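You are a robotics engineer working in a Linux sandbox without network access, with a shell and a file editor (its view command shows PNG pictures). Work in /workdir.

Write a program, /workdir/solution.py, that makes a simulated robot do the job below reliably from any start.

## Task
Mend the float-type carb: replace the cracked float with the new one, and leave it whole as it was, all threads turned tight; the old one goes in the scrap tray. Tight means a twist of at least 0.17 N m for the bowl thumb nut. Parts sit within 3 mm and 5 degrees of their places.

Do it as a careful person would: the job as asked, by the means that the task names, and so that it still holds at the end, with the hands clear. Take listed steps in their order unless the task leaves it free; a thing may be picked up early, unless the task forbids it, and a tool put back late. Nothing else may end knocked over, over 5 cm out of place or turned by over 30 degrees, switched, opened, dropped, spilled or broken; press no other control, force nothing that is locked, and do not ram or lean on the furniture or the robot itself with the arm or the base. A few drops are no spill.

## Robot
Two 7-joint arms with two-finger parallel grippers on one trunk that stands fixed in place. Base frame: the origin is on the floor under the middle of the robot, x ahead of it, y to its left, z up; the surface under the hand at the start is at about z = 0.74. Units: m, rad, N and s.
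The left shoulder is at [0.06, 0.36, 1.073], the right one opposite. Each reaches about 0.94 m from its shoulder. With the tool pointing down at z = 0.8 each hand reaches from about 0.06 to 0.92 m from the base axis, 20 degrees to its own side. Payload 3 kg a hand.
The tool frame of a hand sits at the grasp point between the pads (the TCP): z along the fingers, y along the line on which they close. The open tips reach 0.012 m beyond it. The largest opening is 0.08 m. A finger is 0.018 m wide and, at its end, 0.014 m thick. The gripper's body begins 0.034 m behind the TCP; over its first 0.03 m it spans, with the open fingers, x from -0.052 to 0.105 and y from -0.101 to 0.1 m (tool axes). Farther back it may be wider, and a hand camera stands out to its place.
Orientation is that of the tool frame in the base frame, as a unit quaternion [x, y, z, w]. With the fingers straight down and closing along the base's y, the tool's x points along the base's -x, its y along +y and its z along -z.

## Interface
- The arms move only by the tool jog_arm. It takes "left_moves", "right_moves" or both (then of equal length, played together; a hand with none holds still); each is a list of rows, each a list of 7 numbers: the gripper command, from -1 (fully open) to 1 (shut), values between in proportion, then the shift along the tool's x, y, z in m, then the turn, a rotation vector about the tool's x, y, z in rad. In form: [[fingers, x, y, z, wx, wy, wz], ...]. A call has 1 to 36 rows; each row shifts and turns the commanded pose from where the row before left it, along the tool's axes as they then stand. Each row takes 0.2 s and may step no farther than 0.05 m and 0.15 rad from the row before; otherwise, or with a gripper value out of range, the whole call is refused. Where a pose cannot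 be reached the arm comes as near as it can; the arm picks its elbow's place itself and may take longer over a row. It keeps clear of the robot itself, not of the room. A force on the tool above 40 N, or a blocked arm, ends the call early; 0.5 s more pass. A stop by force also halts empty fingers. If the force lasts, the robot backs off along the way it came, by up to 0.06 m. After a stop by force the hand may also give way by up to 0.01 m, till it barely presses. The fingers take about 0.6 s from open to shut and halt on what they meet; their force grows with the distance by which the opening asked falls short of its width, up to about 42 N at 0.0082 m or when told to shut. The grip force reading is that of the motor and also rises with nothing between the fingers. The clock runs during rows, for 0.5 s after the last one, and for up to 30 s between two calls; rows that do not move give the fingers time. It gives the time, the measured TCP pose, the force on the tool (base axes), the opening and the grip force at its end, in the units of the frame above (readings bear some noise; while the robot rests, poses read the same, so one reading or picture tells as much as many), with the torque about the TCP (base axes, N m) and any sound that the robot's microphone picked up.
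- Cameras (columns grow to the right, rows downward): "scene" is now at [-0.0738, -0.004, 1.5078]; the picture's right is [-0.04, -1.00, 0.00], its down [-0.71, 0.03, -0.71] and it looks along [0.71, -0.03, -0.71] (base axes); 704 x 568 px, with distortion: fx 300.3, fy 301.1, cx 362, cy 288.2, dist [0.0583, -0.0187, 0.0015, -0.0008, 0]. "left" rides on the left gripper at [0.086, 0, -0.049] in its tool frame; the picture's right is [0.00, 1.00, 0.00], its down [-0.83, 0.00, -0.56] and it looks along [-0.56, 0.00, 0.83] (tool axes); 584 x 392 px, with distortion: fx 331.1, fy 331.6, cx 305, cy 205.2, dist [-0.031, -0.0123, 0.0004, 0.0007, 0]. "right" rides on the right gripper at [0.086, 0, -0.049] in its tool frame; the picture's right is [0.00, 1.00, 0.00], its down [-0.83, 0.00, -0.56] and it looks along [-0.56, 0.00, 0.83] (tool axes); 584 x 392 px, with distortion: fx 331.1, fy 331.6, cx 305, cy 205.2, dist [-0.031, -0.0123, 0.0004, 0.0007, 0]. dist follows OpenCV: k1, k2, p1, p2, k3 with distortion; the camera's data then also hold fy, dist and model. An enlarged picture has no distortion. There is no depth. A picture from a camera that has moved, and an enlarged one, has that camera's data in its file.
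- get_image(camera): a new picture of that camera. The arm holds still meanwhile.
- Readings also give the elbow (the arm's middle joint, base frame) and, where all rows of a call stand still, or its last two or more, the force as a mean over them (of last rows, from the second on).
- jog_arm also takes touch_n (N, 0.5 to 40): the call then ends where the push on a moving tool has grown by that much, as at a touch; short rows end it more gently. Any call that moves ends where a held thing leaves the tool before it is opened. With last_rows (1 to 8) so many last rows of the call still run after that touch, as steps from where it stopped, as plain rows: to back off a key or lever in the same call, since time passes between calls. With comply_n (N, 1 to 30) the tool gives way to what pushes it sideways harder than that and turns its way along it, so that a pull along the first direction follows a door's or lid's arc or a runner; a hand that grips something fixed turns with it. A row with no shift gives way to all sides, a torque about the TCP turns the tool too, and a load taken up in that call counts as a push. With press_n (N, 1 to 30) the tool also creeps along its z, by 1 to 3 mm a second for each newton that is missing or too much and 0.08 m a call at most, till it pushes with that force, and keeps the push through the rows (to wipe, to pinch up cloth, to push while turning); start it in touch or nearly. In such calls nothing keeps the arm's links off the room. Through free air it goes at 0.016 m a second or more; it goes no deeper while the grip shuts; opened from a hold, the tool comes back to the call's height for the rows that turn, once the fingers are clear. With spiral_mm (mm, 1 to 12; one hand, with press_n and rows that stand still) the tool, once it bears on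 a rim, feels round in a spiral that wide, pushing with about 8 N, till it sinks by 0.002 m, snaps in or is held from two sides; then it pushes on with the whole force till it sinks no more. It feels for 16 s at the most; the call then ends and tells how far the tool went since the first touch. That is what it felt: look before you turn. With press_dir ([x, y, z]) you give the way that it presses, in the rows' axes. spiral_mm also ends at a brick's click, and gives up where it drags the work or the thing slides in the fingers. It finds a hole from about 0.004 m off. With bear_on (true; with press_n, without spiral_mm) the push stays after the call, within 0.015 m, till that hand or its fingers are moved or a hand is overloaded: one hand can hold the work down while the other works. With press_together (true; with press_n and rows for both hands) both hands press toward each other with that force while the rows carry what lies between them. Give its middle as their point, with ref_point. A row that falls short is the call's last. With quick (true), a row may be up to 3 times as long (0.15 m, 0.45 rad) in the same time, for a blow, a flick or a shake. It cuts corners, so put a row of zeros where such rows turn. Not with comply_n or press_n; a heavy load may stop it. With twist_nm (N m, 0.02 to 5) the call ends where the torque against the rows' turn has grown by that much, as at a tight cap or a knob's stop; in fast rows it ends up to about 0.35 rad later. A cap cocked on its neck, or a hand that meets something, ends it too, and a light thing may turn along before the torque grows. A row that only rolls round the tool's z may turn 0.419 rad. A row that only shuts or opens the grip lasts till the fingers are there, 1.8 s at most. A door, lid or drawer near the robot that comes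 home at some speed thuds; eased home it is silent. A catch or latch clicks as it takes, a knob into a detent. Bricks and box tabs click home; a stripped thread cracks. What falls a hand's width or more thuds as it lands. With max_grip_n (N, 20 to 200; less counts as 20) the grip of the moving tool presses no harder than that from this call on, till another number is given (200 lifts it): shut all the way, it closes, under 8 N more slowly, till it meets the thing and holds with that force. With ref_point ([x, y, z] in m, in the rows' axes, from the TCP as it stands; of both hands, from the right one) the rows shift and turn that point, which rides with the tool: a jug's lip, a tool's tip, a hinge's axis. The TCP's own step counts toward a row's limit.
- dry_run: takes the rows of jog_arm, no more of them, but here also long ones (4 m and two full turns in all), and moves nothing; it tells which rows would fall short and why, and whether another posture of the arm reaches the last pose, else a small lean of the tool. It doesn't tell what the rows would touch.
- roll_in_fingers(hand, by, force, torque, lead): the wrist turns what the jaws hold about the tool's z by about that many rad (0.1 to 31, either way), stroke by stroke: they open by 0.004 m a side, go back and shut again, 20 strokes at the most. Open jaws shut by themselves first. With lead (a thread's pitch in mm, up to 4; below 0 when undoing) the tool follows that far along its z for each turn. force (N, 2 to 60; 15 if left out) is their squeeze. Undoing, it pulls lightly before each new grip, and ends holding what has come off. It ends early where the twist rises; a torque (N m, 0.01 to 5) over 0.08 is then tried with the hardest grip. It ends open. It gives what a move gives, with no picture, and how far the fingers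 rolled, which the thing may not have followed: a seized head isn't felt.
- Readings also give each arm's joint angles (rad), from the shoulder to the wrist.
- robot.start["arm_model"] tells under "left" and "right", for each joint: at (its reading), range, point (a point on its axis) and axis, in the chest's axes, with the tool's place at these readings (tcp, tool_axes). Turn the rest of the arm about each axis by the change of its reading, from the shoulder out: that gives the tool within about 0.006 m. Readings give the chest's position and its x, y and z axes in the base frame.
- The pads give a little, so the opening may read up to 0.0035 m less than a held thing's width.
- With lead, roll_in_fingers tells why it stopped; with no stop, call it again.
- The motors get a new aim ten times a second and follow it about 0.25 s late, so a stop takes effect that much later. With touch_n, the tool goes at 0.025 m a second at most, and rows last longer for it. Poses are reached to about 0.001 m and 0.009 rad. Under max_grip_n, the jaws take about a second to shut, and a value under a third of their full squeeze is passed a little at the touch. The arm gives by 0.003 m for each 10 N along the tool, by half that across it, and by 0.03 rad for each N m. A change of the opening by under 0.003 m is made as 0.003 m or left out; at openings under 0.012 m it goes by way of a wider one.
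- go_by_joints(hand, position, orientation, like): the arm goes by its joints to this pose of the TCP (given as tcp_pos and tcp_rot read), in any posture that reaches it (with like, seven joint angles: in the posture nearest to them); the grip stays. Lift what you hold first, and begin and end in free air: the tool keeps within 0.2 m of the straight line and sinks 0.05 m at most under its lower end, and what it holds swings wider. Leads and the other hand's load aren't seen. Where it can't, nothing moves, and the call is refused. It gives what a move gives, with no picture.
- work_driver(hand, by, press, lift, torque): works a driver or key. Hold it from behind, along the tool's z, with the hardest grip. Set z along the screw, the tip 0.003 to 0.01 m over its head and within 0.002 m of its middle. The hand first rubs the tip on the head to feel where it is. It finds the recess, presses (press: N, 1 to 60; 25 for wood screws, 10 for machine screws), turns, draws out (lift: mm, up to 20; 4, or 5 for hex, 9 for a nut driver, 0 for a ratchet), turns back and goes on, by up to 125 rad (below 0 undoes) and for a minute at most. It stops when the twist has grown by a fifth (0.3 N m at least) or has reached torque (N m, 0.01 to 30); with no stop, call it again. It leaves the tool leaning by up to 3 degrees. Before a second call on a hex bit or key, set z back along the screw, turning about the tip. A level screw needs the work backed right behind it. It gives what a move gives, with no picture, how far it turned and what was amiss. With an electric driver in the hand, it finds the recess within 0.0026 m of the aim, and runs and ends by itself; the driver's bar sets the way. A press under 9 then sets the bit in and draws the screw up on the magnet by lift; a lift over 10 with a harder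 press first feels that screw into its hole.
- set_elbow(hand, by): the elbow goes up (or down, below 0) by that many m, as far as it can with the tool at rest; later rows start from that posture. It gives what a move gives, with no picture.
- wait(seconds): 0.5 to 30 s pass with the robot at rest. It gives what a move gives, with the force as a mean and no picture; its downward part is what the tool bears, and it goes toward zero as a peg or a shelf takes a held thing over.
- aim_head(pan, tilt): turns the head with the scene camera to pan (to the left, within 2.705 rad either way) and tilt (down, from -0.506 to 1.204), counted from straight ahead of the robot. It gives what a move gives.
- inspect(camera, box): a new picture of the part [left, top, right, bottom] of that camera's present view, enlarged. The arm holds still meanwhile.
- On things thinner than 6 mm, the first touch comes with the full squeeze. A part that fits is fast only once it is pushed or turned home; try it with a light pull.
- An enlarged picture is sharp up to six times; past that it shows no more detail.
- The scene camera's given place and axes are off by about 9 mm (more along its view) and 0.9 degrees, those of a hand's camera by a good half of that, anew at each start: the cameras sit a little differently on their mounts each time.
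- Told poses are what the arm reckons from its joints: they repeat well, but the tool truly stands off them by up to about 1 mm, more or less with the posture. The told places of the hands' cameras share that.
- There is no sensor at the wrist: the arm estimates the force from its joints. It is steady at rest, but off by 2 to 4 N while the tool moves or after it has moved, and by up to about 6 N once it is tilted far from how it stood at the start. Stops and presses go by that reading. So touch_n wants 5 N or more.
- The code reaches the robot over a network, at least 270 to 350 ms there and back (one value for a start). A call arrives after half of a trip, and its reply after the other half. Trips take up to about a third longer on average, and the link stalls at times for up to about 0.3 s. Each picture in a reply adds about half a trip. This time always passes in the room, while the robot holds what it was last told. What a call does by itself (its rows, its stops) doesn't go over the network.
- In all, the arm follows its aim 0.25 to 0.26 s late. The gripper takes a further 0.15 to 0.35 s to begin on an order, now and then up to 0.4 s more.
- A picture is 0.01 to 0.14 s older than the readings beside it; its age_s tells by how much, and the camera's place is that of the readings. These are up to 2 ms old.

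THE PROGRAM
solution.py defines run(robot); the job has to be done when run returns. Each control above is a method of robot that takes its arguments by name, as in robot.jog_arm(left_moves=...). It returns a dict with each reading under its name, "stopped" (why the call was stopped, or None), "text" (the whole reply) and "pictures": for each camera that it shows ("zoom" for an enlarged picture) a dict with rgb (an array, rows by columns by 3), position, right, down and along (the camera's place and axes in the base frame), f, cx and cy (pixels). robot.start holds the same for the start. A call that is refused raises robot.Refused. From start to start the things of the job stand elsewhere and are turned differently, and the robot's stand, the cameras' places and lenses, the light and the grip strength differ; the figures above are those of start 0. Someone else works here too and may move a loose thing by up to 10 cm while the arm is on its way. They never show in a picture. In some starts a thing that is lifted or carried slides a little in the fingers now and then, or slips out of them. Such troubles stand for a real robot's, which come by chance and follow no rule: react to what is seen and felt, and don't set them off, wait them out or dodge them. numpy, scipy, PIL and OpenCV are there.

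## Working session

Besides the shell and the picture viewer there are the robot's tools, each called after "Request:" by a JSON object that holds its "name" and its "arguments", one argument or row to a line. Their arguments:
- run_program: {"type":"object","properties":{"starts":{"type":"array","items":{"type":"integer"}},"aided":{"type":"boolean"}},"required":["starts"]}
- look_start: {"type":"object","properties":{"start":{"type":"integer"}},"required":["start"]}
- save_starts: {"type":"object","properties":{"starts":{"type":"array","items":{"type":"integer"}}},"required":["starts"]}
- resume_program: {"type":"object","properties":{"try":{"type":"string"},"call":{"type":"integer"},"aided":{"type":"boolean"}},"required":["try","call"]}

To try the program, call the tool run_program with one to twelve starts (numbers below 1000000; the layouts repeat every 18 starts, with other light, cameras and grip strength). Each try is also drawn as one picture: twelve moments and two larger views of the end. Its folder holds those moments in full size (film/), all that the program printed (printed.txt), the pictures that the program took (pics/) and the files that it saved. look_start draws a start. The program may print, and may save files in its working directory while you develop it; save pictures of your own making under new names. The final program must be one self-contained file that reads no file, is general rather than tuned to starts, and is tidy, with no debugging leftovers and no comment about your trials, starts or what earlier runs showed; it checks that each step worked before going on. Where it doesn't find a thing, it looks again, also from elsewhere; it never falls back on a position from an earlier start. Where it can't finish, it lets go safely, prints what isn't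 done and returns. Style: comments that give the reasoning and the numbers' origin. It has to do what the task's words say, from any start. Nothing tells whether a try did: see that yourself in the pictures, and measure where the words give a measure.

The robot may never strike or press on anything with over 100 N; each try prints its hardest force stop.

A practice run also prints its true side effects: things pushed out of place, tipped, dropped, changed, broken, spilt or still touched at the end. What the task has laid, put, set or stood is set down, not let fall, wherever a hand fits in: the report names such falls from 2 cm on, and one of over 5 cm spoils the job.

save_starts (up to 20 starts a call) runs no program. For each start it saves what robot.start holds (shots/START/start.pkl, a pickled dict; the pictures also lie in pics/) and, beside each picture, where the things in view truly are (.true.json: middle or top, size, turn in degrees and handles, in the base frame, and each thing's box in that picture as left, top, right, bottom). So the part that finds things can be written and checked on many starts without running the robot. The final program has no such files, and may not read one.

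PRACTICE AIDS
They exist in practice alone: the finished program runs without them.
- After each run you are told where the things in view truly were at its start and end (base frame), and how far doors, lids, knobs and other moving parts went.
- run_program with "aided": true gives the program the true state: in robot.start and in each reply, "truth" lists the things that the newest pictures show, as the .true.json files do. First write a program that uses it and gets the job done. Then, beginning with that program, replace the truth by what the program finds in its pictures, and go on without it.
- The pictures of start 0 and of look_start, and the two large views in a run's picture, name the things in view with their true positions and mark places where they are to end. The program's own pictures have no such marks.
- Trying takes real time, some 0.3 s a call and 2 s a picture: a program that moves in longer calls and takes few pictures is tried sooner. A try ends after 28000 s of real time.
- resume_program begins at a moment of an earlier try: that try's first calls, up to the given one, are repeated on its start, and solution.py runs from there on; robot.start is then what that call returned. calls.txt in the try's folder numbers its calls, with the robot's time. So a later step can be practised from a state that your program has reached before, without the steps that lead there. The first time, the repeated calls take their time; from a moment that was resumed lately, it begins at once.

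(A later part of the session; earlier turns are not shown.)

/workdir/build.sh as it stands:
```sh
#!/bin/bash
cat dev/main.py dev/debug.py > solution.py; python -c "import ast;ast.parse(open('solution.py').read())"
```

```bash
cd /workdir; sed -n 900,1422p dev/main.py
```

```text
        sighting = best_of((fit(view, part, self.carb + z * UP, ON_STUD)
                            for z in np.arange(part.seat, max(part.guided, part.seat + 0.02) + 0.003, 0.002)), 0.4)
        if sighting:
            part.pos, part.axis = sighting.pos, UP
            if part is self.new:
                part.notch = notch_direction(view, part, sighting.pos)
        return sighting is not None

    def spot(self, part, pos, yaw):
        """Whether the part is to be seen on the bench from a viewpoint."""
        view = self.look_from(pos, yaw)

        def unhidden(cells):
            share = (0.085 - part.height) / (view.eye[2] - self.table - part.height)
            return (apart(cells + share * (view.eye[:2] - cells), self.carb) > 0.02) & (apart(cells, self.carb) > 0.02)

        def on_floor(guess):
            ray = view.eye - guess - part.height * UP
            return guess + ray * (self.floor(guess + ray * 0.005 / ray[2]) - self.table) / ray[2]

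        middle = at(view.eye + view.axes[:, 2] * (self.table - view.eye[2]) / view.axes[2, 2], self.table)
        standing = best_of(fit(view, part, on_floor(guess), STANDING)
                           for guess in guesses(view, part, middle, 0.27, unhidden))
        if standing:
            if part.pos is not None and part.upright and not part.disturbed and apart(standing.pos, part.pos) < 0.006:
                part.pos = standing.pos
                return True
        places = [standing.pos] if standing else []
        places += [on_floor(place) for place in patches(view, part, middle, 0.27, unhidden)]
        return self.identify(part, places, max(part.radius, 0.012))

    def identify(self, part, places, radius):
        """Whether the part lies near one of these places, in any pose."""
        hand, yaw, firsts = self.hand, self.hand.aim[0], []
        for place in places:
            view = hand.look(place + part.waist * UP, part.radius + radius)
            sighting = locate(view, part, resting_poses(part, place), radius, LOOSE)
            if sighting:
                firsts.append((sighting, place, view.eye))
                if sighting.edges > 0.6:
                    break
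        for first, place, eye in sorted(firsts, key=lambda found: -found[0].edges)[:2]:
            seen = first.pos + part.waist * first.axis
            for aside in np.copysign(0.07, (seen - eye)[1]) * np.array([1, -1]):
                self.travel(self.over(seen + [0, aside, 0]), yaw)
                view = hand.look(seen, part.radius + 0.015)
                second = locate(view, part, resting_poses(part, at(seen, place[2])), 0.012, LOOSE)
                if second is None or first.edges + second.edges < 1.12 or np.linalg.norm(view.eye - eye) < 0.04:
                    continue
                middle, miss = crossing([eye, view.eye], [seen, second.pos + part.waist * second.axis])
                agreement = first.axis @ second.axis
                if miss < 0.002 and (abs(agreement) if part.reversible else agreement) > 0.96 \
                        and self.note_pose(part, middle, first.axis + np.sign(agreement) * second.axis):
                    return True
        return False

    def note_pose(self, part, middle, axis):
        """Notes a pose if a part can lie so: on the bench or on the carb, and not in the tray's wall."""
        axis = axis / np.copysign(np.linalg.norm(axis), axis[2] if part.reversible else 1)
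        axis = UP if axis[2] > np.cos(0.08) else axis
        lowest = middle[2] - part.depth(axis)
        gap = lowest - self.floor(middle)
        borne = lowest > self.table - 0.004 and (gap < 0.007 or apart(middle, self.carb) < 0.04)
        if not borne or abs(self.from_tray(middle) - TRAY_SIDE / 2) < 0.007:
            return False
        part.axis, part.disturbed = axis, False
        part.pos = middle - part.waist * axis - (gap if abs(gap) < 0.004 else 0) * UP
        return True

    def spot_on_top(self, part, height):
        """Whether the part lies on top of the carb, at about that height."""
        self.use(self.worker)
        self.travel(self.carb + [-0.02, 0, TRAVEL + 0.04])
        return self.identify(part, [self.carb + height * UP], 0.03)

    def find(self, part):
        """Looks for a part where it was last, and then everywhere."""
        if not self.hand.calibrated:
            self.use(self.worker)
        on_stud = (self.spot_on_stud(part, aside) for aside in (0.0, 0.8, 1.6))
        on_bench = (self.spot(part, pos, yaw) for pos, yaw in self.viewpoints(part.pos))
        on_top = (self.spot_on_top(part, height) for height in (0.094, 0.081, 0.06))
        near_stud = part.pos is not None and apart(part.pos, self.carb) < 0.03
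        if not any(chain(on_stud, on_top, on_bench) if near_stud else
                   chain(islice(on_bench, 3), on_top, on_bench, on_stud)):
            raise Stuck(f'the {part.name} was not found')

    def known_shapes(self, without):
        """Points on the carb, the tray and the parts."""
        body = [polyline(rectangle(-0.034, 0.034, 0.029, z), 0.004)[0] for z in (0.02, 0.04, 0.056)]
        body += [polyline([(0, -0.043, 0.045), (0, 0.036, 0.045)], 0.004)[0], circle(0.029) + 0.06 * UP,
                 polyline([(0, 0, 0.06), (0, 0, STUD_TIP)], 0.004)[0], polyline([(-0.02, 0, 0.06), (-0.02, 0, 0.078)], 0.004)[0]]
        body += [polyline([(x, -PLATE[2], PLATE[3]), (x, PLATE[2], PLATE[3])], 0.004)[0]
                 for x in np.linspace(*PLATE[:2], 12)]
        body += [circle(0.005, 8) + [x, y, 0.012] for x, y in product((-0.031, 0.031), (-0.049, 0.049))]
        half = TRAY_SIDE / 2
        walls = [polyline(rectangle(-half, half, half, z), 0.004)[0] for z in (TRAY_RIM / 2, TRAY_RIM)]
        shapes = [self.carb + about_z(self.facing).apply(np.concatenate(body)),
                  self.tray[0] + about_z(self.tray[1]).apply(np.concatenate(walls))]
        shapes += [part.pos + frame_of(part.axis).apply(circle(part.radius) + z * UP) for part in self.parts
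                   if part is not without and part.pos is not None for z in np.linspace(0, part.height, 3)]
        return np.concatenate(shapes)

    def obstacles(self, around, without):
        """Points on all that stands near a place."""
        cloud = next((cloud for place, cloud in self.surveys if apart(place, around) < 0.1), None)
        if cloud is None:
            pos = self.hand.nearest(at(around, self.table + 0.24) + [-0.04, -0.02 * self.hand.side, 0])
            views = [self.look_from(pos + [0, 0.04 * self.hand.side * i, 0]) for i in (0, 1)]
            cloud = stereo(*views[::self.hand.side], self.table)
            known = [(p.pos, p.radius + 0.012) for p in self.parts if p.pos is not None]
            for middle, radius in known + [(self.carb, 0.06), (self.tray[0], 0.08)]:
                cloud = cloud[apart(cloud, middle) > radius]
            eye = views[::self.hand.side][0].eye
            for part in (part for part in self.parts if part.pos is not None):
                share = (eye[2] - part.middle[2]) / (eye[2] - cloud[:, 2:])
                cloud = cloud[apart(eye + share * (cloud - eye), part.middle) > part.radius]
            self.surveys.append((around, cloud))
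        points = np.concatenate([cloud, self.known_shapes(without)])
        return points[points[:, 2] > around[2] + 0.002]

    # ------------------------------------------------ taking and leaving parts

    def mounting_yaw(self, notch):
        """The worker's yaw that brings a notch, at that angle from the hand's yaw, over the key."""
        return self.worker.within_turn(self.facing + np.pi - notch)

    def choose_grasp(self, part, to_carb):
        points, options = self.obstacles(part.base, part), []
        yaws = np.radians(np.arange(-230, 221, 10) + np.degrees(np.arctan2(part.axis[1], part.axis[0])) % 10)
        for hand, tilt, yaw in product(self.hands, (0.0, 0.35, -0.35, 0.7, *TILTS), yaws):
            pos, rot = grasp_point(part, yaw, tilt), orientation(yaw, tilt)
            axis = rot.inv().apply(part.axis)
            if not hand.yaws[0] <= yaw <= hand.yaws[1] or abs(axis[1]) > 0.2 or not hand.reaches(pos, rot):
                continue
            room = clearance(points, pos, rot, part.width + 0.014)
            if room < -0.001:
                continue
            cost = np.interp(room, [0, 0.004, 0.02], [5, 0.8, 0]) + 0.02 * abs(yaw) + 3 * abs(axis[1])
            cost += (2 if part.upright else 0.3) * abs(tilt) + 3 * best_release(part, axis)[0]
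            cost += 0.2 * (hand is not self.hand)
            cost += 2 * sum(apart(p, part.pos) < 0.005 and h is hand and t == tilt and abs(wrap(y - yaw)) < 0.3
                            for p, h, y, t in self.tried)
            if to_carb:
                cost += 0.5 * (not self.fit_to_mount(hand, part, yaw, tilt))
            elif part is self.old:
                cost += 0.5 * (not hand.reaches(self.tray[0] + 0.025 * UP))
            options.append((cost, hand, pos, yaw, tilt))
        for _, hand, pos, yaw, tilt in sorted(options, key=lambda option: option[0]):
            if tilt == 0 or hand.can_go(pos, yaw, tilt):
                return hand, yaw, tilt
        return None

    def rake(self, part):
        """Draws a part out of a tight spot on the bench, under the shut fingertips."""
        hand, points = self.hand, self.obstacles(part.base, part)
        shares = np.linspace(0, 1, 4)[:, None]
        top = part.middle + part.depth(-part.axis) * UP
        options = []
        for way in circle(0.03, 12):
            low = points[points[:, 2] < top[2] + 0.01]
            free = [apart(low, top + shift).min(initial=0.06) - part.radius for shift in shares[1:] * way]
            if min(free) < -0.002 or not hand.reaches(top + way):
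                continue
            for yaw, tilt, aside in product(np.arange(*hand.yaws, 0.2), (0.0, 0.4, *TILTS), (0, -0.012, 0.012)):
                rot = orientation(yaw, tilt)
                pos = top - rot.apply([-0.009 * np.sign(tilt), aside, TIP])
                if hand.reaches(pos, rot) and clearance(points, pos, rot, 0) > 0:
                    room = min(clearance(points, pos + shift, rot, 0) for shift in shares * way)
                    options.append((min(room, 0.006) + 0.1 * free[-1] - 0.1 * abs(aside) - 0.002 * abs(tilt),
                                    room, way, pos, yaw, tilt))
        for _, room, way, pos, yaw, tilt in sorted(options, key=lambda option: -option[0]):
            if room > 0 and hand.can_go(pos, yaw, tilt):
                hand.set_opening(0)
                self.travel(at(pos, self.table + TRAVEL), yaw, tilt)
                if hand.feel_to(pos + 0.004 * UP) and hand.touch_down(0.012):
                    hand.play(hand.route(hand.pos + way, yaw, tilt, 0.004), press_n=4,
                              press_dir=hand.rot.inv().apply(-UP).tolist())
                    part.disturbed = True
                hand.rise(self.table + TRAVEL)
                hand.set_opening(0.06)
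                return

    def fit_to_mount(self, hand, part, yaw, tilt):
        notch = part.notch - yaw
        return hand is self.worker and part.upright and tilt == 0 and (
            part is not self.new or abs(np.sin(notch)) < 0.75 and self.mounting_yaw(notch) is not None)

    def look_closely(self, part):
        view = self.hand.look(part.pos + part.height * part.axis, part.radius + 0.015)
        return view, locate(view, part, [(part.pos, part.axis)], 0.012, STANDING)

    def measure(self, part):
        """Notes the part's exact place and turn; False if it is gone."""
        view, sighting = self.look_closely(part)
        if sighting:
            part.pos = sighting.pos
            if part is self.new:
                part.notch = notch_direction(view, part, part.pos)
        return sighting is not None

    def close_on(self, part):
        hand = self.hand
        hand.jaws(0, max_grip_n=42)
        if not hand.holds(part):
            hand.jaws(part.width + 0.014)
            part.disturbed = True
            return False
        back = orientation(*hand.aim).inv()
        middle, axis = back.apply([part.middle - hand.pos, part.axis]) * [1, 0, 1]
        self.hold = Hold(middle, axis / np.linalg.norm(axis), part.notch - hand.yaw)
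        hand.load = part
        return True

    def take(self, part, to_carb):
        """Picks a part up from where it lies."""
        if part is self.new and part.upright:
            self.travel(self.over(part.pos))
            self.measure(part)
        grasp = self.choose_grasp(part, to_carb)
        failures = sum(apart(place, part.pos) < 0.005 for place, *_ in self.tried)
        if grasp is None or failures % 4 == 3:
            self.tried.append((part.pos, None, 0.0, 0.0))
            if part.base[2] < self.table + 0.02:
                self.rake(part)
            return False
        hand, yaw, tilt = grasp
        self.use(hand)
        if not hand.calibrated:
            self.look_from(at(part.pos, self.table + 0.24))
            if not self.calibrate(part):
                return False
        hand.set_opening(part.width + 0.014)
        self.travel(at(grasp_point(part, yaw, tilt), self.table + TRAVEL), yaw, tilt)
        # A part that was found again where a close look had missed it is only hidden from here.
        hidden = any(apart(place, part.pos) < 0.003 for place in self.missed)
        if not hidden and not self.measure(part):
            self.missed.append(part.pos)
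            return False
        self.tried.append((part.pos, hand, yaw, tilt))
        pos = grasp_point(part, yaw, tilt)
        if not hand.feel_to(at(pos, part.middle[2] + part.depth(-part.axis) + finger_depth(tilt) + 0.012)):
            return False
        if not hidden:
            _, sighting = self.look_closely(part)
            if sighting is None or apart(sighting.pos, part.pos) > 0.002:
                self.missed.append(self.tried.pop()[0])
                return False
        if not hand.feel_to(pos + 0.003 * UP):
            return False
        if part is self.washer:
            hand.touch_down(0.006)
            hand.settle(hand.pos + 0.001 * UP)
        else:
            hand.go(pos)
        return self.close_on(part)

    def grip_on_stud(self, part, yaw):
        hand = self.use(self.worker)
        pos = at(self.carb, part.pos[2] + part.grip)
        hand.set_opening(part.width + 0.014)
        self.travel(at(pos, self.table + TRAVEL), yaw)
        if not hand.feel_to(pos + 0.002 * UP):
            return False
        hand.go(pos)
        return self.close_on(part)

    def take_off(self, part):
        """Lifts a part off the stud."""
        hand = self.worker
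        if not self.grip_on_stud(part, hand.yaws[0] if part is self.nut else 0.0):
            return False
        if part is self.nut and not self.unscrew():
            return False
        if not hand.go(at(self.carb, self.table + STUD_TIP + part.grip + 0.006), touch_n=15):
            hand.jaws(part.width + 0.014)
            return False
        return True

    def release_point(self, part, place, yaw, tilt):
        """Where the TCP is when the held part touches a level place."""
        middle, axis = orientation(yaw, tilt).apply([self.hold.middle, self.hold.axis])
        return place + part.depth(axis) * UP - middle

    def set_down(self, part, place, yaw, tilt=0.0):
        """Lowers the held part onto a level place and lets go if it stands there."""
        hand, pos = self.hand, self.release_point(part, place, yaw, tilt)
        self.travel(at(pos, self.table + TRAVEL), yaw, tilt)
        hand.feel_to(pos + 0.008 * UP)
        if not hand.touch_down(0.016) or hand.pos[2] - pos[2] > 0.018:
            return False
        part.pos, part.axis, part.disturbed = place, UP, not part.upright or abs(hand.pos[2] - pos[2]) > 0.003
        hand.jaws(part.width + 0.008)
        return True

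    def park(self, part):
        hand = self.hand
        users = [hand, self.worker if part is not self.old else self.hands[0]]
        quarters, tilt = best_release(part, self.hold.axis)
        tilts = {tilt, *(TILTS if quarters else [0.0])}

        def roomy(place, yaw):
            return all(clearance(points, self.release_point(part, place, yaw, t), orientation(yaw, t),
                                 part.width + 0.014) > 0.015 for t in tilts)

        for x, y in ((-0.13, 0), (-0.22, 0.1), (-0.22, -0.1), (-0.13, 0), (-0.28, 0)):
            wanted = self.carb + [x, y, 0]
            self.travel(at(wanted, self.table + TRAVEL) + [-0.02, 0, 0])
            cells = grid(wanted, 0.2, 0.002)
            room = bare_room(hand.look(), cells, self.table, 0.002)
            places = at(cells[::4, ::4][room[::4, ::4] > part.radius + 0.022], self.table)
            places = [place for place in places[np.argsort(apart(places, wanted))]
                      if apart(place, wanted) < 0.16 and all(user.reaches(place + part.grip * UP) for user in users)
                      and all(apart(place, before) > 0.04 for before, *_ in self.tried[-2:])]
            points = self.obstacles(wanted, part)
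            for yaw in hand.side * np.array([0.0, -0.8, 0.8, -1.6, -2.4, -3.1]):
                place = next((place for place in places if roomy(place, yaw)), None)
                if place is not None and all(hand.can_go(self.release_point(part, place, yaw, t), yaw, t)
                                             for t in tilts if t):
                    if self.set_down(part, place, yaw, tilt):
                        return
                    break
        raise Stuck(f'no free place was found for the {part.name}')

    def scrap(self, part):
        hand = self.hand
        for _ in range(3):
            self.find_tray()
            place = self.tray[0] + TRAY_FLOOR * UP
            pos = place + part.grip * UP
            if not hand.reaches(pos):
                break
            points = self.obstacles(place, part)
            yaw = max(np.arange(*hand.yaws, 0.1), key=lambda y: min(
                clearance(points, pos, orientation(y), part.width + 0.008), 0.012) - 0.001 * abs(y))
            if self.set_down(part, place, yaw):
                return
        self.park(part)

    def put_on(self, part):
        """Lowers the held part over the stud to its seat."""
        hand, hold = self.hand, self.hold
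        yaw = self.mounting_yaw(hold.notch) if part is self.new else hand.yaws[1] if part is self.nut else 0.0
        origin = self.release_point(part, self.carb, yaw, 0.0)

        def height():
            return hand.pos[2] - origin[2]

        self.travel(origin + (STUD_TIP + 0.015) * UP, yaw)
        hand.feel_to(origin + (STUD_TIP + 0.005) * UP)
        hand.settle(origin + (STUD_TIP + 0.005) * UP)
        goal, slack = (THREAD_START, 0.001) if part is self.nut else (part.seat, 0.005)
        for _ in range(3):
            hand.touch_down(height() - goal + 0.004, 8)
            if height() < goal + slack:
                break
            if part is self.new and height() < KEY_TOP + 0.004:
                self.feel_for_key(origin[2] + KEY_TOP - 0.006)
            else:
                hand.play(np.zeros((2, 6)), press_n=8, spiral_mm=2.5)
        if height() > goal + 0.005 or part is self.nut and not self.screw_on():
            hand.go(at(hand.pos, origin[2] + STUD_TIP + 0.008), touch_n=15)
            return self.park(part)
        part.pos = self.seat(part)
        hand.jaws(part.width + 0.01)

    def feel_for_key(self, sunk):
        """Turns the float to and fro under a light push till the hand has sunk to that height."""
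        hand, start = self.hand, self.hand.yaw
        for tenths in (*range(1, 4), *range(4, -8, -1), *range(-8, 9)):
            if hand.pos[2] < sunk:
                break
            hand.roll(hand.yaw - start - tenths / 10, pace=0.025, press_n=6)

    def key_error(self):
        return wrap(self.new.notch - self.facing - np.pi)

    def trim(self):
        """Turns the seated float to the middle of its play on the key."""
        if self.grip_on_stud(self.new, 0.0):
            self.hand.roll(np.clip(self.key_error(), -0.12, 0.12), pace=0.02)
            self.hand.jaws(self.new.width + 0.01)

    # ------------------------------------------------ the thread

    def comes_away(self):
        """Pulls lightly at the held nut; True if it follows."""
        hand = self.hand
        before = hand.pos[2]
        hand.play([[0, 0, -0.002, 0, 0, 0]] * 2)
        free = hand.pos[2] - before > 0.0015
        if not free:
            hand.play([[0, 0, 0.004, 0, 0, 0]])
        return free

    def grip_anew(self, yaw, z):
        hand = self.hand
        hand.jaws(self.nut.width + 0.011)
        hand.roll(hand.yaw - yaw)
        hand.go(at(self.carb, z))
        hand.jaws(0)
        return hand.holds(self.nut)

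    def unscrew(self):
        hand, nut = self.hand, self.nut
        low, high = hand.yaws
        for stroke in range(12):
            if stroke and not self.grip_anew(low, nut.pos[2] + nut.grip):
                break
            before = hand.yaw
            hand.roll(before - high, PITCH)
            nut.pos = nut.pos + PITCH * (hand.yaw - before) / (2 * np.pi) * UP
            if nut.pos[2] > self.table + STUD_TIP - 0.004 and self.comes_away() and hand.holds(nut):
                hand.load = nut
                return True
        hand.jaws(nut.width + 0.011)
        return False

    def screw_on(self):
        hand, nut = self.hand, self.nut
        low, high = hand.yaws
        for _ in range(3):
            hand.roll(hand.yaw - low, PITCH, press_n=5)
            if not self.comes_away():
                break
            hand.roll(hand.yaw - high)
            hand.touch_down(0.008, 8)
        else:
            return False
        height = self.table + THREAD_START - 0.5 * PITCH
        for _ in range(14):
            self.grip_anew(high, max(height, self.seat(nut)[2]) + nut.grip)
            before = hand.yaw
            ran = hand.roll(before - low, PITCH, twist_nm=0.25)
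            height -= PITCH * (before - hand.yaw) / (2 * np.pi)
            if not ran and height < self.seat(nut)[2] + 0.0015:
                break
        return True

    def tighten(self):
        hand = self.worker
        if self.grip_on_stud(self.nut, np.mean(hand.yaws) + 1.2):
            hand.load = None
            hand.roll(1.2, pace=0.15)
            reply = hand.call('roll_in_fingers', hand=hand.name, by=3.0, force=42, torque=0.22, lead=PITCH / MM)
            self.tight = bool(reply['stopped']) and abs(reply['fingers rolled']) < 0.6
            hand.jaws(self.nut.width + 0.011)

    # ------------------------------------------------ the steps

    def move(self, part, goal):
        """One try at taking a part and bringing it to its goal, or at least to a better place."""
        if not (self.take_off(part) if self.on_carb(part) else self.take(part, goal == 'carb')):
            return
        hand = self.hand
        if goal == 'tray' and part.upright and hand.aim[1] == 0 and hand.reaches(self.tray[0] + 0.025 * UP):
            self.scrap(part)
        elif goal == 'carb' and not self.on_carb(part) and self.fit_to_mount(hand, part, *hand.aim):
            self.put_on(part)
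        else:
            self.park(part)

    def bring(self, part, goal):
        """Brings a part to the 'bench', the 'tray' or the 'carb', and sees that it is there."""
        self.tried, self.missed = [], []
        for attempt in range(20):
            if attempt % 5 == 4:
                self.surveys = []
            if attempt or not self.on_carb(part):
                self.find(part)
            seated = self.on_carb(part) and abs(part.pos[2] - self.seat(part)[2]) < 0.003
            there = {'carb': seated, 'tray': self.in_tray(part.middle), 'bench': part.base[2] < self.table + 0.03}
            try:
                if not there[goal]:
                    self.move(part, goal)
                elif seated and part is self.new and abs(self.key_error()) > np.radians(2.5):
                    self.trim()
                elif seated and part is self.nut and not self.tight:
                    self.tighten()
                else:
                    return
            except Dropped:
                print(f'The {part.name} slipped out of the fingers.')
                part.pos, part.axis, part.disturbed = at(self.hand.pos, self.table), UP, True
                self.hand.set_opening(0.06)
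        raise Stuck(f'the {part.name} could not be brought to the {goal}')

    def learn_place(self):
        self.measure_carb()
        self.find_tray()
        self.find(self.new)
        self.obstacles(self.carb + [-0.14, 0, 0], None)

    def withdraw(self):
        """Lays down what is still held and takes the hand clear."""
        hand = self.hand
        if hand is None:
            return
        if hand.load:
            with suppress(Stuck, Dropped, self.robot.Refused):
                self.park(hand.load)
        if hand.load:
            hand.load = None
            hand.rise(self.table + TRAVEL)
            hand.feel_to(at(self.carb, hand.pos[2]) + [-0.15, 0, 0])
            hand.touch_down(hand.pos[2] - self.table)
        hand.jaws(max(hand.width + 0.008, 0.03))
        self.rest(hand)


def run(robot):
    job = Job(robot)
    steps = [(job.nut, 'bench'), (job.washer, 'bench'), (job.bowl, 'bench'), (job.old, 'tray'),
             (job.new, 'carb'), (job.bowl, 'carb'), (job.washer, 'carb'), (job.nut, 'carb')]
    try:
        job.learn_place()
        while steps:
            job.bring(*steps[0])
            del steps[0]
        print('The new float is in, the thumb nut is tight and the cracked float lies in the scrap tray.')
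    except (Stuck, robot.Refused) as trouble:
        print(f'Stopped: {trouble}. Not done:', ', '.join(f'{part.name} to the {goal}' for part, goal in steps))
    job.withdraw()
```

```bash
cd /workdir; ./build.sh; cat dev/debug.py; cat dev/sm.py; cat hl.sh lib.sh rc.sh
```

```text
# ================= practice-only logging =================
import pickle as _pk, traceback as _tb, time as _tm
np.set_printoptions(precision=4, suppress=True, linewidth=220)
_L = dict(views=[], text=[], t=0.0, truth={}, depth=0, calls=0)
_NAMES = {'thumb nut': 'bowl thumb nut', 'fibre washer': 'fiber washer'}
def _say(*a):
    _L['text'].append(f"{_L['calls']:3d} {_L['t']:6.1f} " + ' ' * _L['depth'] + ' '.join(str(x) for x in a))
def _s(x):
    if isinstance(x, Part): return x.name
    if isinstance(x, Hand): return x.name
    if isinstance(x, View): return f"v{getattr(x,'id','?')}"
    if isinstance(x, Sighting): return f"S({x.pos} ax={x.axis.round(2)} e={x.edges:.2f} c={x.colour:.2f})"
    if isinstance(x, (float, np.floating)): return f'{x:.4g}'
    if isinstance(x, np.ndarray): return str(x) if x.size < 8 else f'<{x.shape}>'
    if isinstance(x, (tuple, list)): return '(' + ','.join(_s(y) for y in x[:3]) + ')' if len(x) < 6 else f'<{len(x)}>'
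    if callable(x): return 'fn'
    return str(x)
def _true(part):
    t = _L['truth'].get(_NAMES.get(part.name, part.name))
    return '' if t is None else f"TRUE {t['centre'][:2]} z{t['foot_top_z']} yaw{t['yaw']} tilt{t['tilt']}"
class _Proxy:
    def __init__(s, robot): s._r = robot; s.start = robot.start; s.Refused = robot.Refused
    def __getattr__(s, name):
        f = getattr(s._r, name)
        def call(**k):
            r = f(**k); _L['calls'] += 1
            if 't' in r: _L['t'] = r['t']
            if r.get('pictures'): _L['truth'] = {t['name']: t for t in r.get('truth', []) if 'centre' in t}
            if name == 'roll_in_fingers': _say('roll', k, {a: b for a, b in r.items() if not a.startswith(('left', 'right', 'chest', 'head', 'text', 'truth', 'pictures'))})
            if name == 'jog_arm':
                h = 'left' if 'left_moves' in k else 'right'; rows = k[h + '_moves']
                o = {a: b for a, b in k.items() if not a.endswith('moves')}
                R = Rot.from_quat(r[h + '_tcp_rot']); ax = R.apply(UP); y = R.apply([0, 1, 0])
                _say('.', h[0], len(rows), o or '', np.array(r[h + '_tcp_pos']), f"y{np.arctan2(-y[0],y[1]):.2f} ax{ax[0]:.3f},{ax[1]:.3f}", 'F', r[h + '_wrist_force'], 'Tz', r[h + '_torque'][2],
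                     'w', r[h + '_gripper_width'], 'j', *np.round(r[h + '_joint angles'][:3], 1), 'STOP ' + r['stopped'][8:90] if r['stopped'] else '')
                for l in r['text'].split('\n'):
                    if not l.startswith(('t:', 'left_', 'right_', 'chest', 'head pan', 'left joints allow', 'right joints allow', 'stops so far', 'stopped in')): _say('   |', l[:200])
            return r
        return call
_vinit = View.__init__
def _view_init(self, picture, *a, **k):
    _vinit(self, picture, *a, **k)
    if _L.get('lens') is not None and any(picture['rgb'] is r for r in _L['lens']): return
    self.id = len(_L['views'])
    p = {a: b for a, b in picture.items() if a != 'rgb'}
    _L['views'].append(dict(pic=p, jpg=cv2.imencode('.jpg', picture['rgb'][..., ::-1], [1, 96, cv2.IMWRITE_JPEG_SAMPLING_FACTOR, cv2.IMWRITE_JPEG_SAMPLING_FACTOR_444])[1].tobytes(), tool=self.tool.as_quat(),
                            mount=a[1] if len(a) > 1 else np.zeros(6), wood=self.wood, truth=_L['truth'], call=_L['calls'], uses=[],
                            hand=getattr(_L['job'].hand, 'name', None), tcp=getattr(_L['job'].hand, 'pos', None)))
View.__init__ = _view_init
def _trace(owner, name, enter=True):
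    f = owner[name] if isinstance(owner, dict) else getattr(owner, name)
    def g(*a, **k):
        args = a if isinstance(owner, dict) else a[1:]
        head = name + ' ' + ' '.join(_s(x) for x in args)
        if enter: _say('>', head)
        _L['depth'] += 1; t0 = _tm.process_time()
        try: r = f(*a, **k)
        finally: _L['depth'] -= 1
        part = next((x for x in args if isinstance(x, Part)), None); view = next((x for x in args if isinstance(x, View)), None)
        if view is not None and hasattr(view, 'id'):
            _L['views'][view.id]['uses'].append((name, [x.name if isinstance(x, Part) else x[:8] if isinstance(x, list) else x for x in args if not isinstance(x, View) and not callable(x)], vars(r) if isinstance(r, Sighting) else r if name != 'stereo' else None))
            _L['views'][view.id]['wood'] = view.wood
        if not enter or r is not None: _say('<', name if enter else head, '=', _s(r), _true(part) if part is not None and not enter else '', f'[{_tm.process_time()-t0:.1f}s]' if not enter else '')
        return r
    if isinstance(owner, dict): owner[name] = g
    else: setattr(owner, name, g)
for _n in ('locate', 'plate_direction', 'notch_direction', 'find_carbs', 'find_tray', 'stereo', 'bare_room', 'locate_on_edge'):
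    if _n in globals(): _trace(globals(), _n, False)
_fit = fit
def fit(view, part, pos, spread, *k):
    r = _fit(view, part, pos, spread, *k)
    if hasattr(view, 'id'): _L['views'][view.id]['uses'].append(('fit', [part.name, pos, spread], vars(r)))
    return r
_solve = solve_mount
def solve_mount(sights, top):
    r = _solve(sights, top)
    if len(sights) > 6: _say('mount', (r[0][:3] * 1e3).round(2), np.degrees(r[0][3:]).round(2), r[1], round(r[2], 1))
    return r
for _n in ('spot_on_stud', 'choose_grasp', 'comes_away'): _trace(Job, _n, False)
_trace(Hand, 'can_go', False); _trace(Hand, 'unwind')
_note = Job.note_pose
def _note_pose(self, part, middle, axis):
    ok = _note(self, part, middle, axis)
    if ok: _say('POSE', part.name, middle, '->', part.middle, part.axis.round(2), _true(part))
    else: _say('REJECTED', part.name, middle, axis.round(2), _true(part))
    return ok
Job.note_pose = _note_pose
_crossing = crossing
def crossing(eyes, points):
    r = _crossing(eyes, points); _say('crossing', r[0], round(r[1] * 1e3, 1)); return r
for _n in [n for n in vars(Job) if n in ('measure_carb', 'calibrate', 'find_tray', 'find', 'take', 'take_off', 'set_down', 'park', 'scrap', 'put_on', 'unscrew', 'screw_on', 'bring', 'tighten', 'trim', 'feel_for_key', 'spot', 'identify', 'spot_on_top', 'withdraw', 'rake')]: _trace(Job, _n)
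_call = Hand.call
def _hand_call(self, tool, **k):
    part, before = self.load, self.pos
    try: return _call(self, tool, **k)
    except Dropped:
        _say('DROP', part.name, 'between', before, self.pos); print('DROP', _L['calls'], part.name, before.round(3), self.pos.round(3)); raise
Hand.call = _hand_call
_jinit = Job.__init__
def _job_init(self, robot):
    _L['job'] = self; _L['lens'] = [robot.start['pictures'][h]['rgb'] for h in ('left', 'right')]
    _jinit(self, robot)
Job.__init__ = _job_init
_run = run
def run(robot):
    try: _run(_Proxy(robot))
    except Exception:
        _say(_tb.format_exc()); print(_tb.format_exc()[-500:])
    finally:
        j = _L['job']
        open('log.txt', 'w').write('\n'.join(_L['text']) + '\n')
        _pk.dump(dict(views=_L['views'], surveys=j.surveys, carb=j.carb, table=j.table, facing=j.facing, mounts={h.name: h.mount for h in j.hands}), open('views.pkl', 'wb'))
        print('t', _L['t'], 'calls', _L['calls'])
"""summary of runs: drops and where things landed, last truth, counts of steps"""
import sys,glob,pickle,re,collections
for pat in sys.argv[1:]:
  for r in sorted(glob.glob(f'/workdir/runs/{pat}*/log.txt')):
    run=r.split('/')[-2]; L=open(r).read().split('\n'); d=pickle.load(open(r.replace('log.txt','views.pkl'),'rb'))
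    last={}
    for v in d['views']:
        for n in ('new float','float bowl','fiber washer','bowl thumb nut'):
            if n in v['truth']: last[n]=v['truth'][n]
    c=collections.Counter(m.group(1) for l in L for m in [re.search(r'> (take|take_off|park|put_on|trim|feel_for_key|calibrate|scrap) ',l)] if m)
    sp=sum('spiral_mm' in l for l in L); rolls=[re.search(r"rolled': ([-0-9.]+)",l).group(1) for l in L if 'roll {' in l]
    print(run[4:],' '.join(f"{k}{v}" for k,v in c.items() if v!={'take':4,'take_off':4,'park':3,'put_on':4,'calibrate':1,'scrap':1}.get(k)),f'spiral{sp}' if sp else '','rolls',*rolls,'|',
          ' '.join(f"{n.split()[-1]}:z{t['foot_top_z'][0]}"+(f" TILT{t['tilt']}" if t['tilt'] else '')+(f" y{t['yaw']:.0f}" if n=='new float' else '') for n,t in last.items()))
    for l in L:
        if ' DROP ' in l:
            call=int(l.split()[0]); name=re.search(r'DROP (.*) between',l).group(1); n={'thumb nut':'bowl thumb nut','fibre washer':'fiber washer'}.get(name,name)
            t=next((v['truth'][n] for v in d['views'] if v['call']>call and n in v['truth']),None)
            print('    drop',call,name,re.sub(r' +',' ',l.split('between')[1]),'->',t and (t['centre'],t['tilt']))
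#!/bin/bash
# outline of a run: steps only.  usage: hl.sh run [from] [to]
awk -v a=${2:-0} -v b=${3:-9999} '$1>=a && $1<=b' runs/$1/log.txt | grep -vE '^ *[0-9]+ +[0-9.]+ +\. ' | grep -vE "bare_room|stereo|< take|> find|find_tray|comes_away = False" | sed 's/   */ /g; s/ \[[0-9].[0-9]s\]//; s/lean=\[ *-\?0\. *-\?0\. *\]//; s/float64//g; s/ tilt0//' | cut -c1-${4:-150}
L () 
{ 
    awk -v a=$2 -v b=$3 '$1>=a && $1<=b' runs/$1/log.txt | sed 's/   */ /g' | cut -c1-${4:-170}
}
#!/bin/bash
# recovery outline of runs
for r in runs/$1*; do echo "== $r"; grep -E "SABOTAGE|STUCK|RECOV|ON SEAT|spot_on_stud.*True|DROP|POSE|REJECTED|> rake|JOINTS|unwind|choose_grasp|> set_down|can_go.*False|identify = False|Error|spot_on_top|> put_on|> bring" $r/log.txt | sed 's/   */ /g; s/ \[[0-9]*.[0-9]s\]//; s/float64//g; s/^ *\([0-9]*\) [0-9.]* /\1 /' | grep -E "${2:-.}" | cut -c1-${3:-190}; done
```

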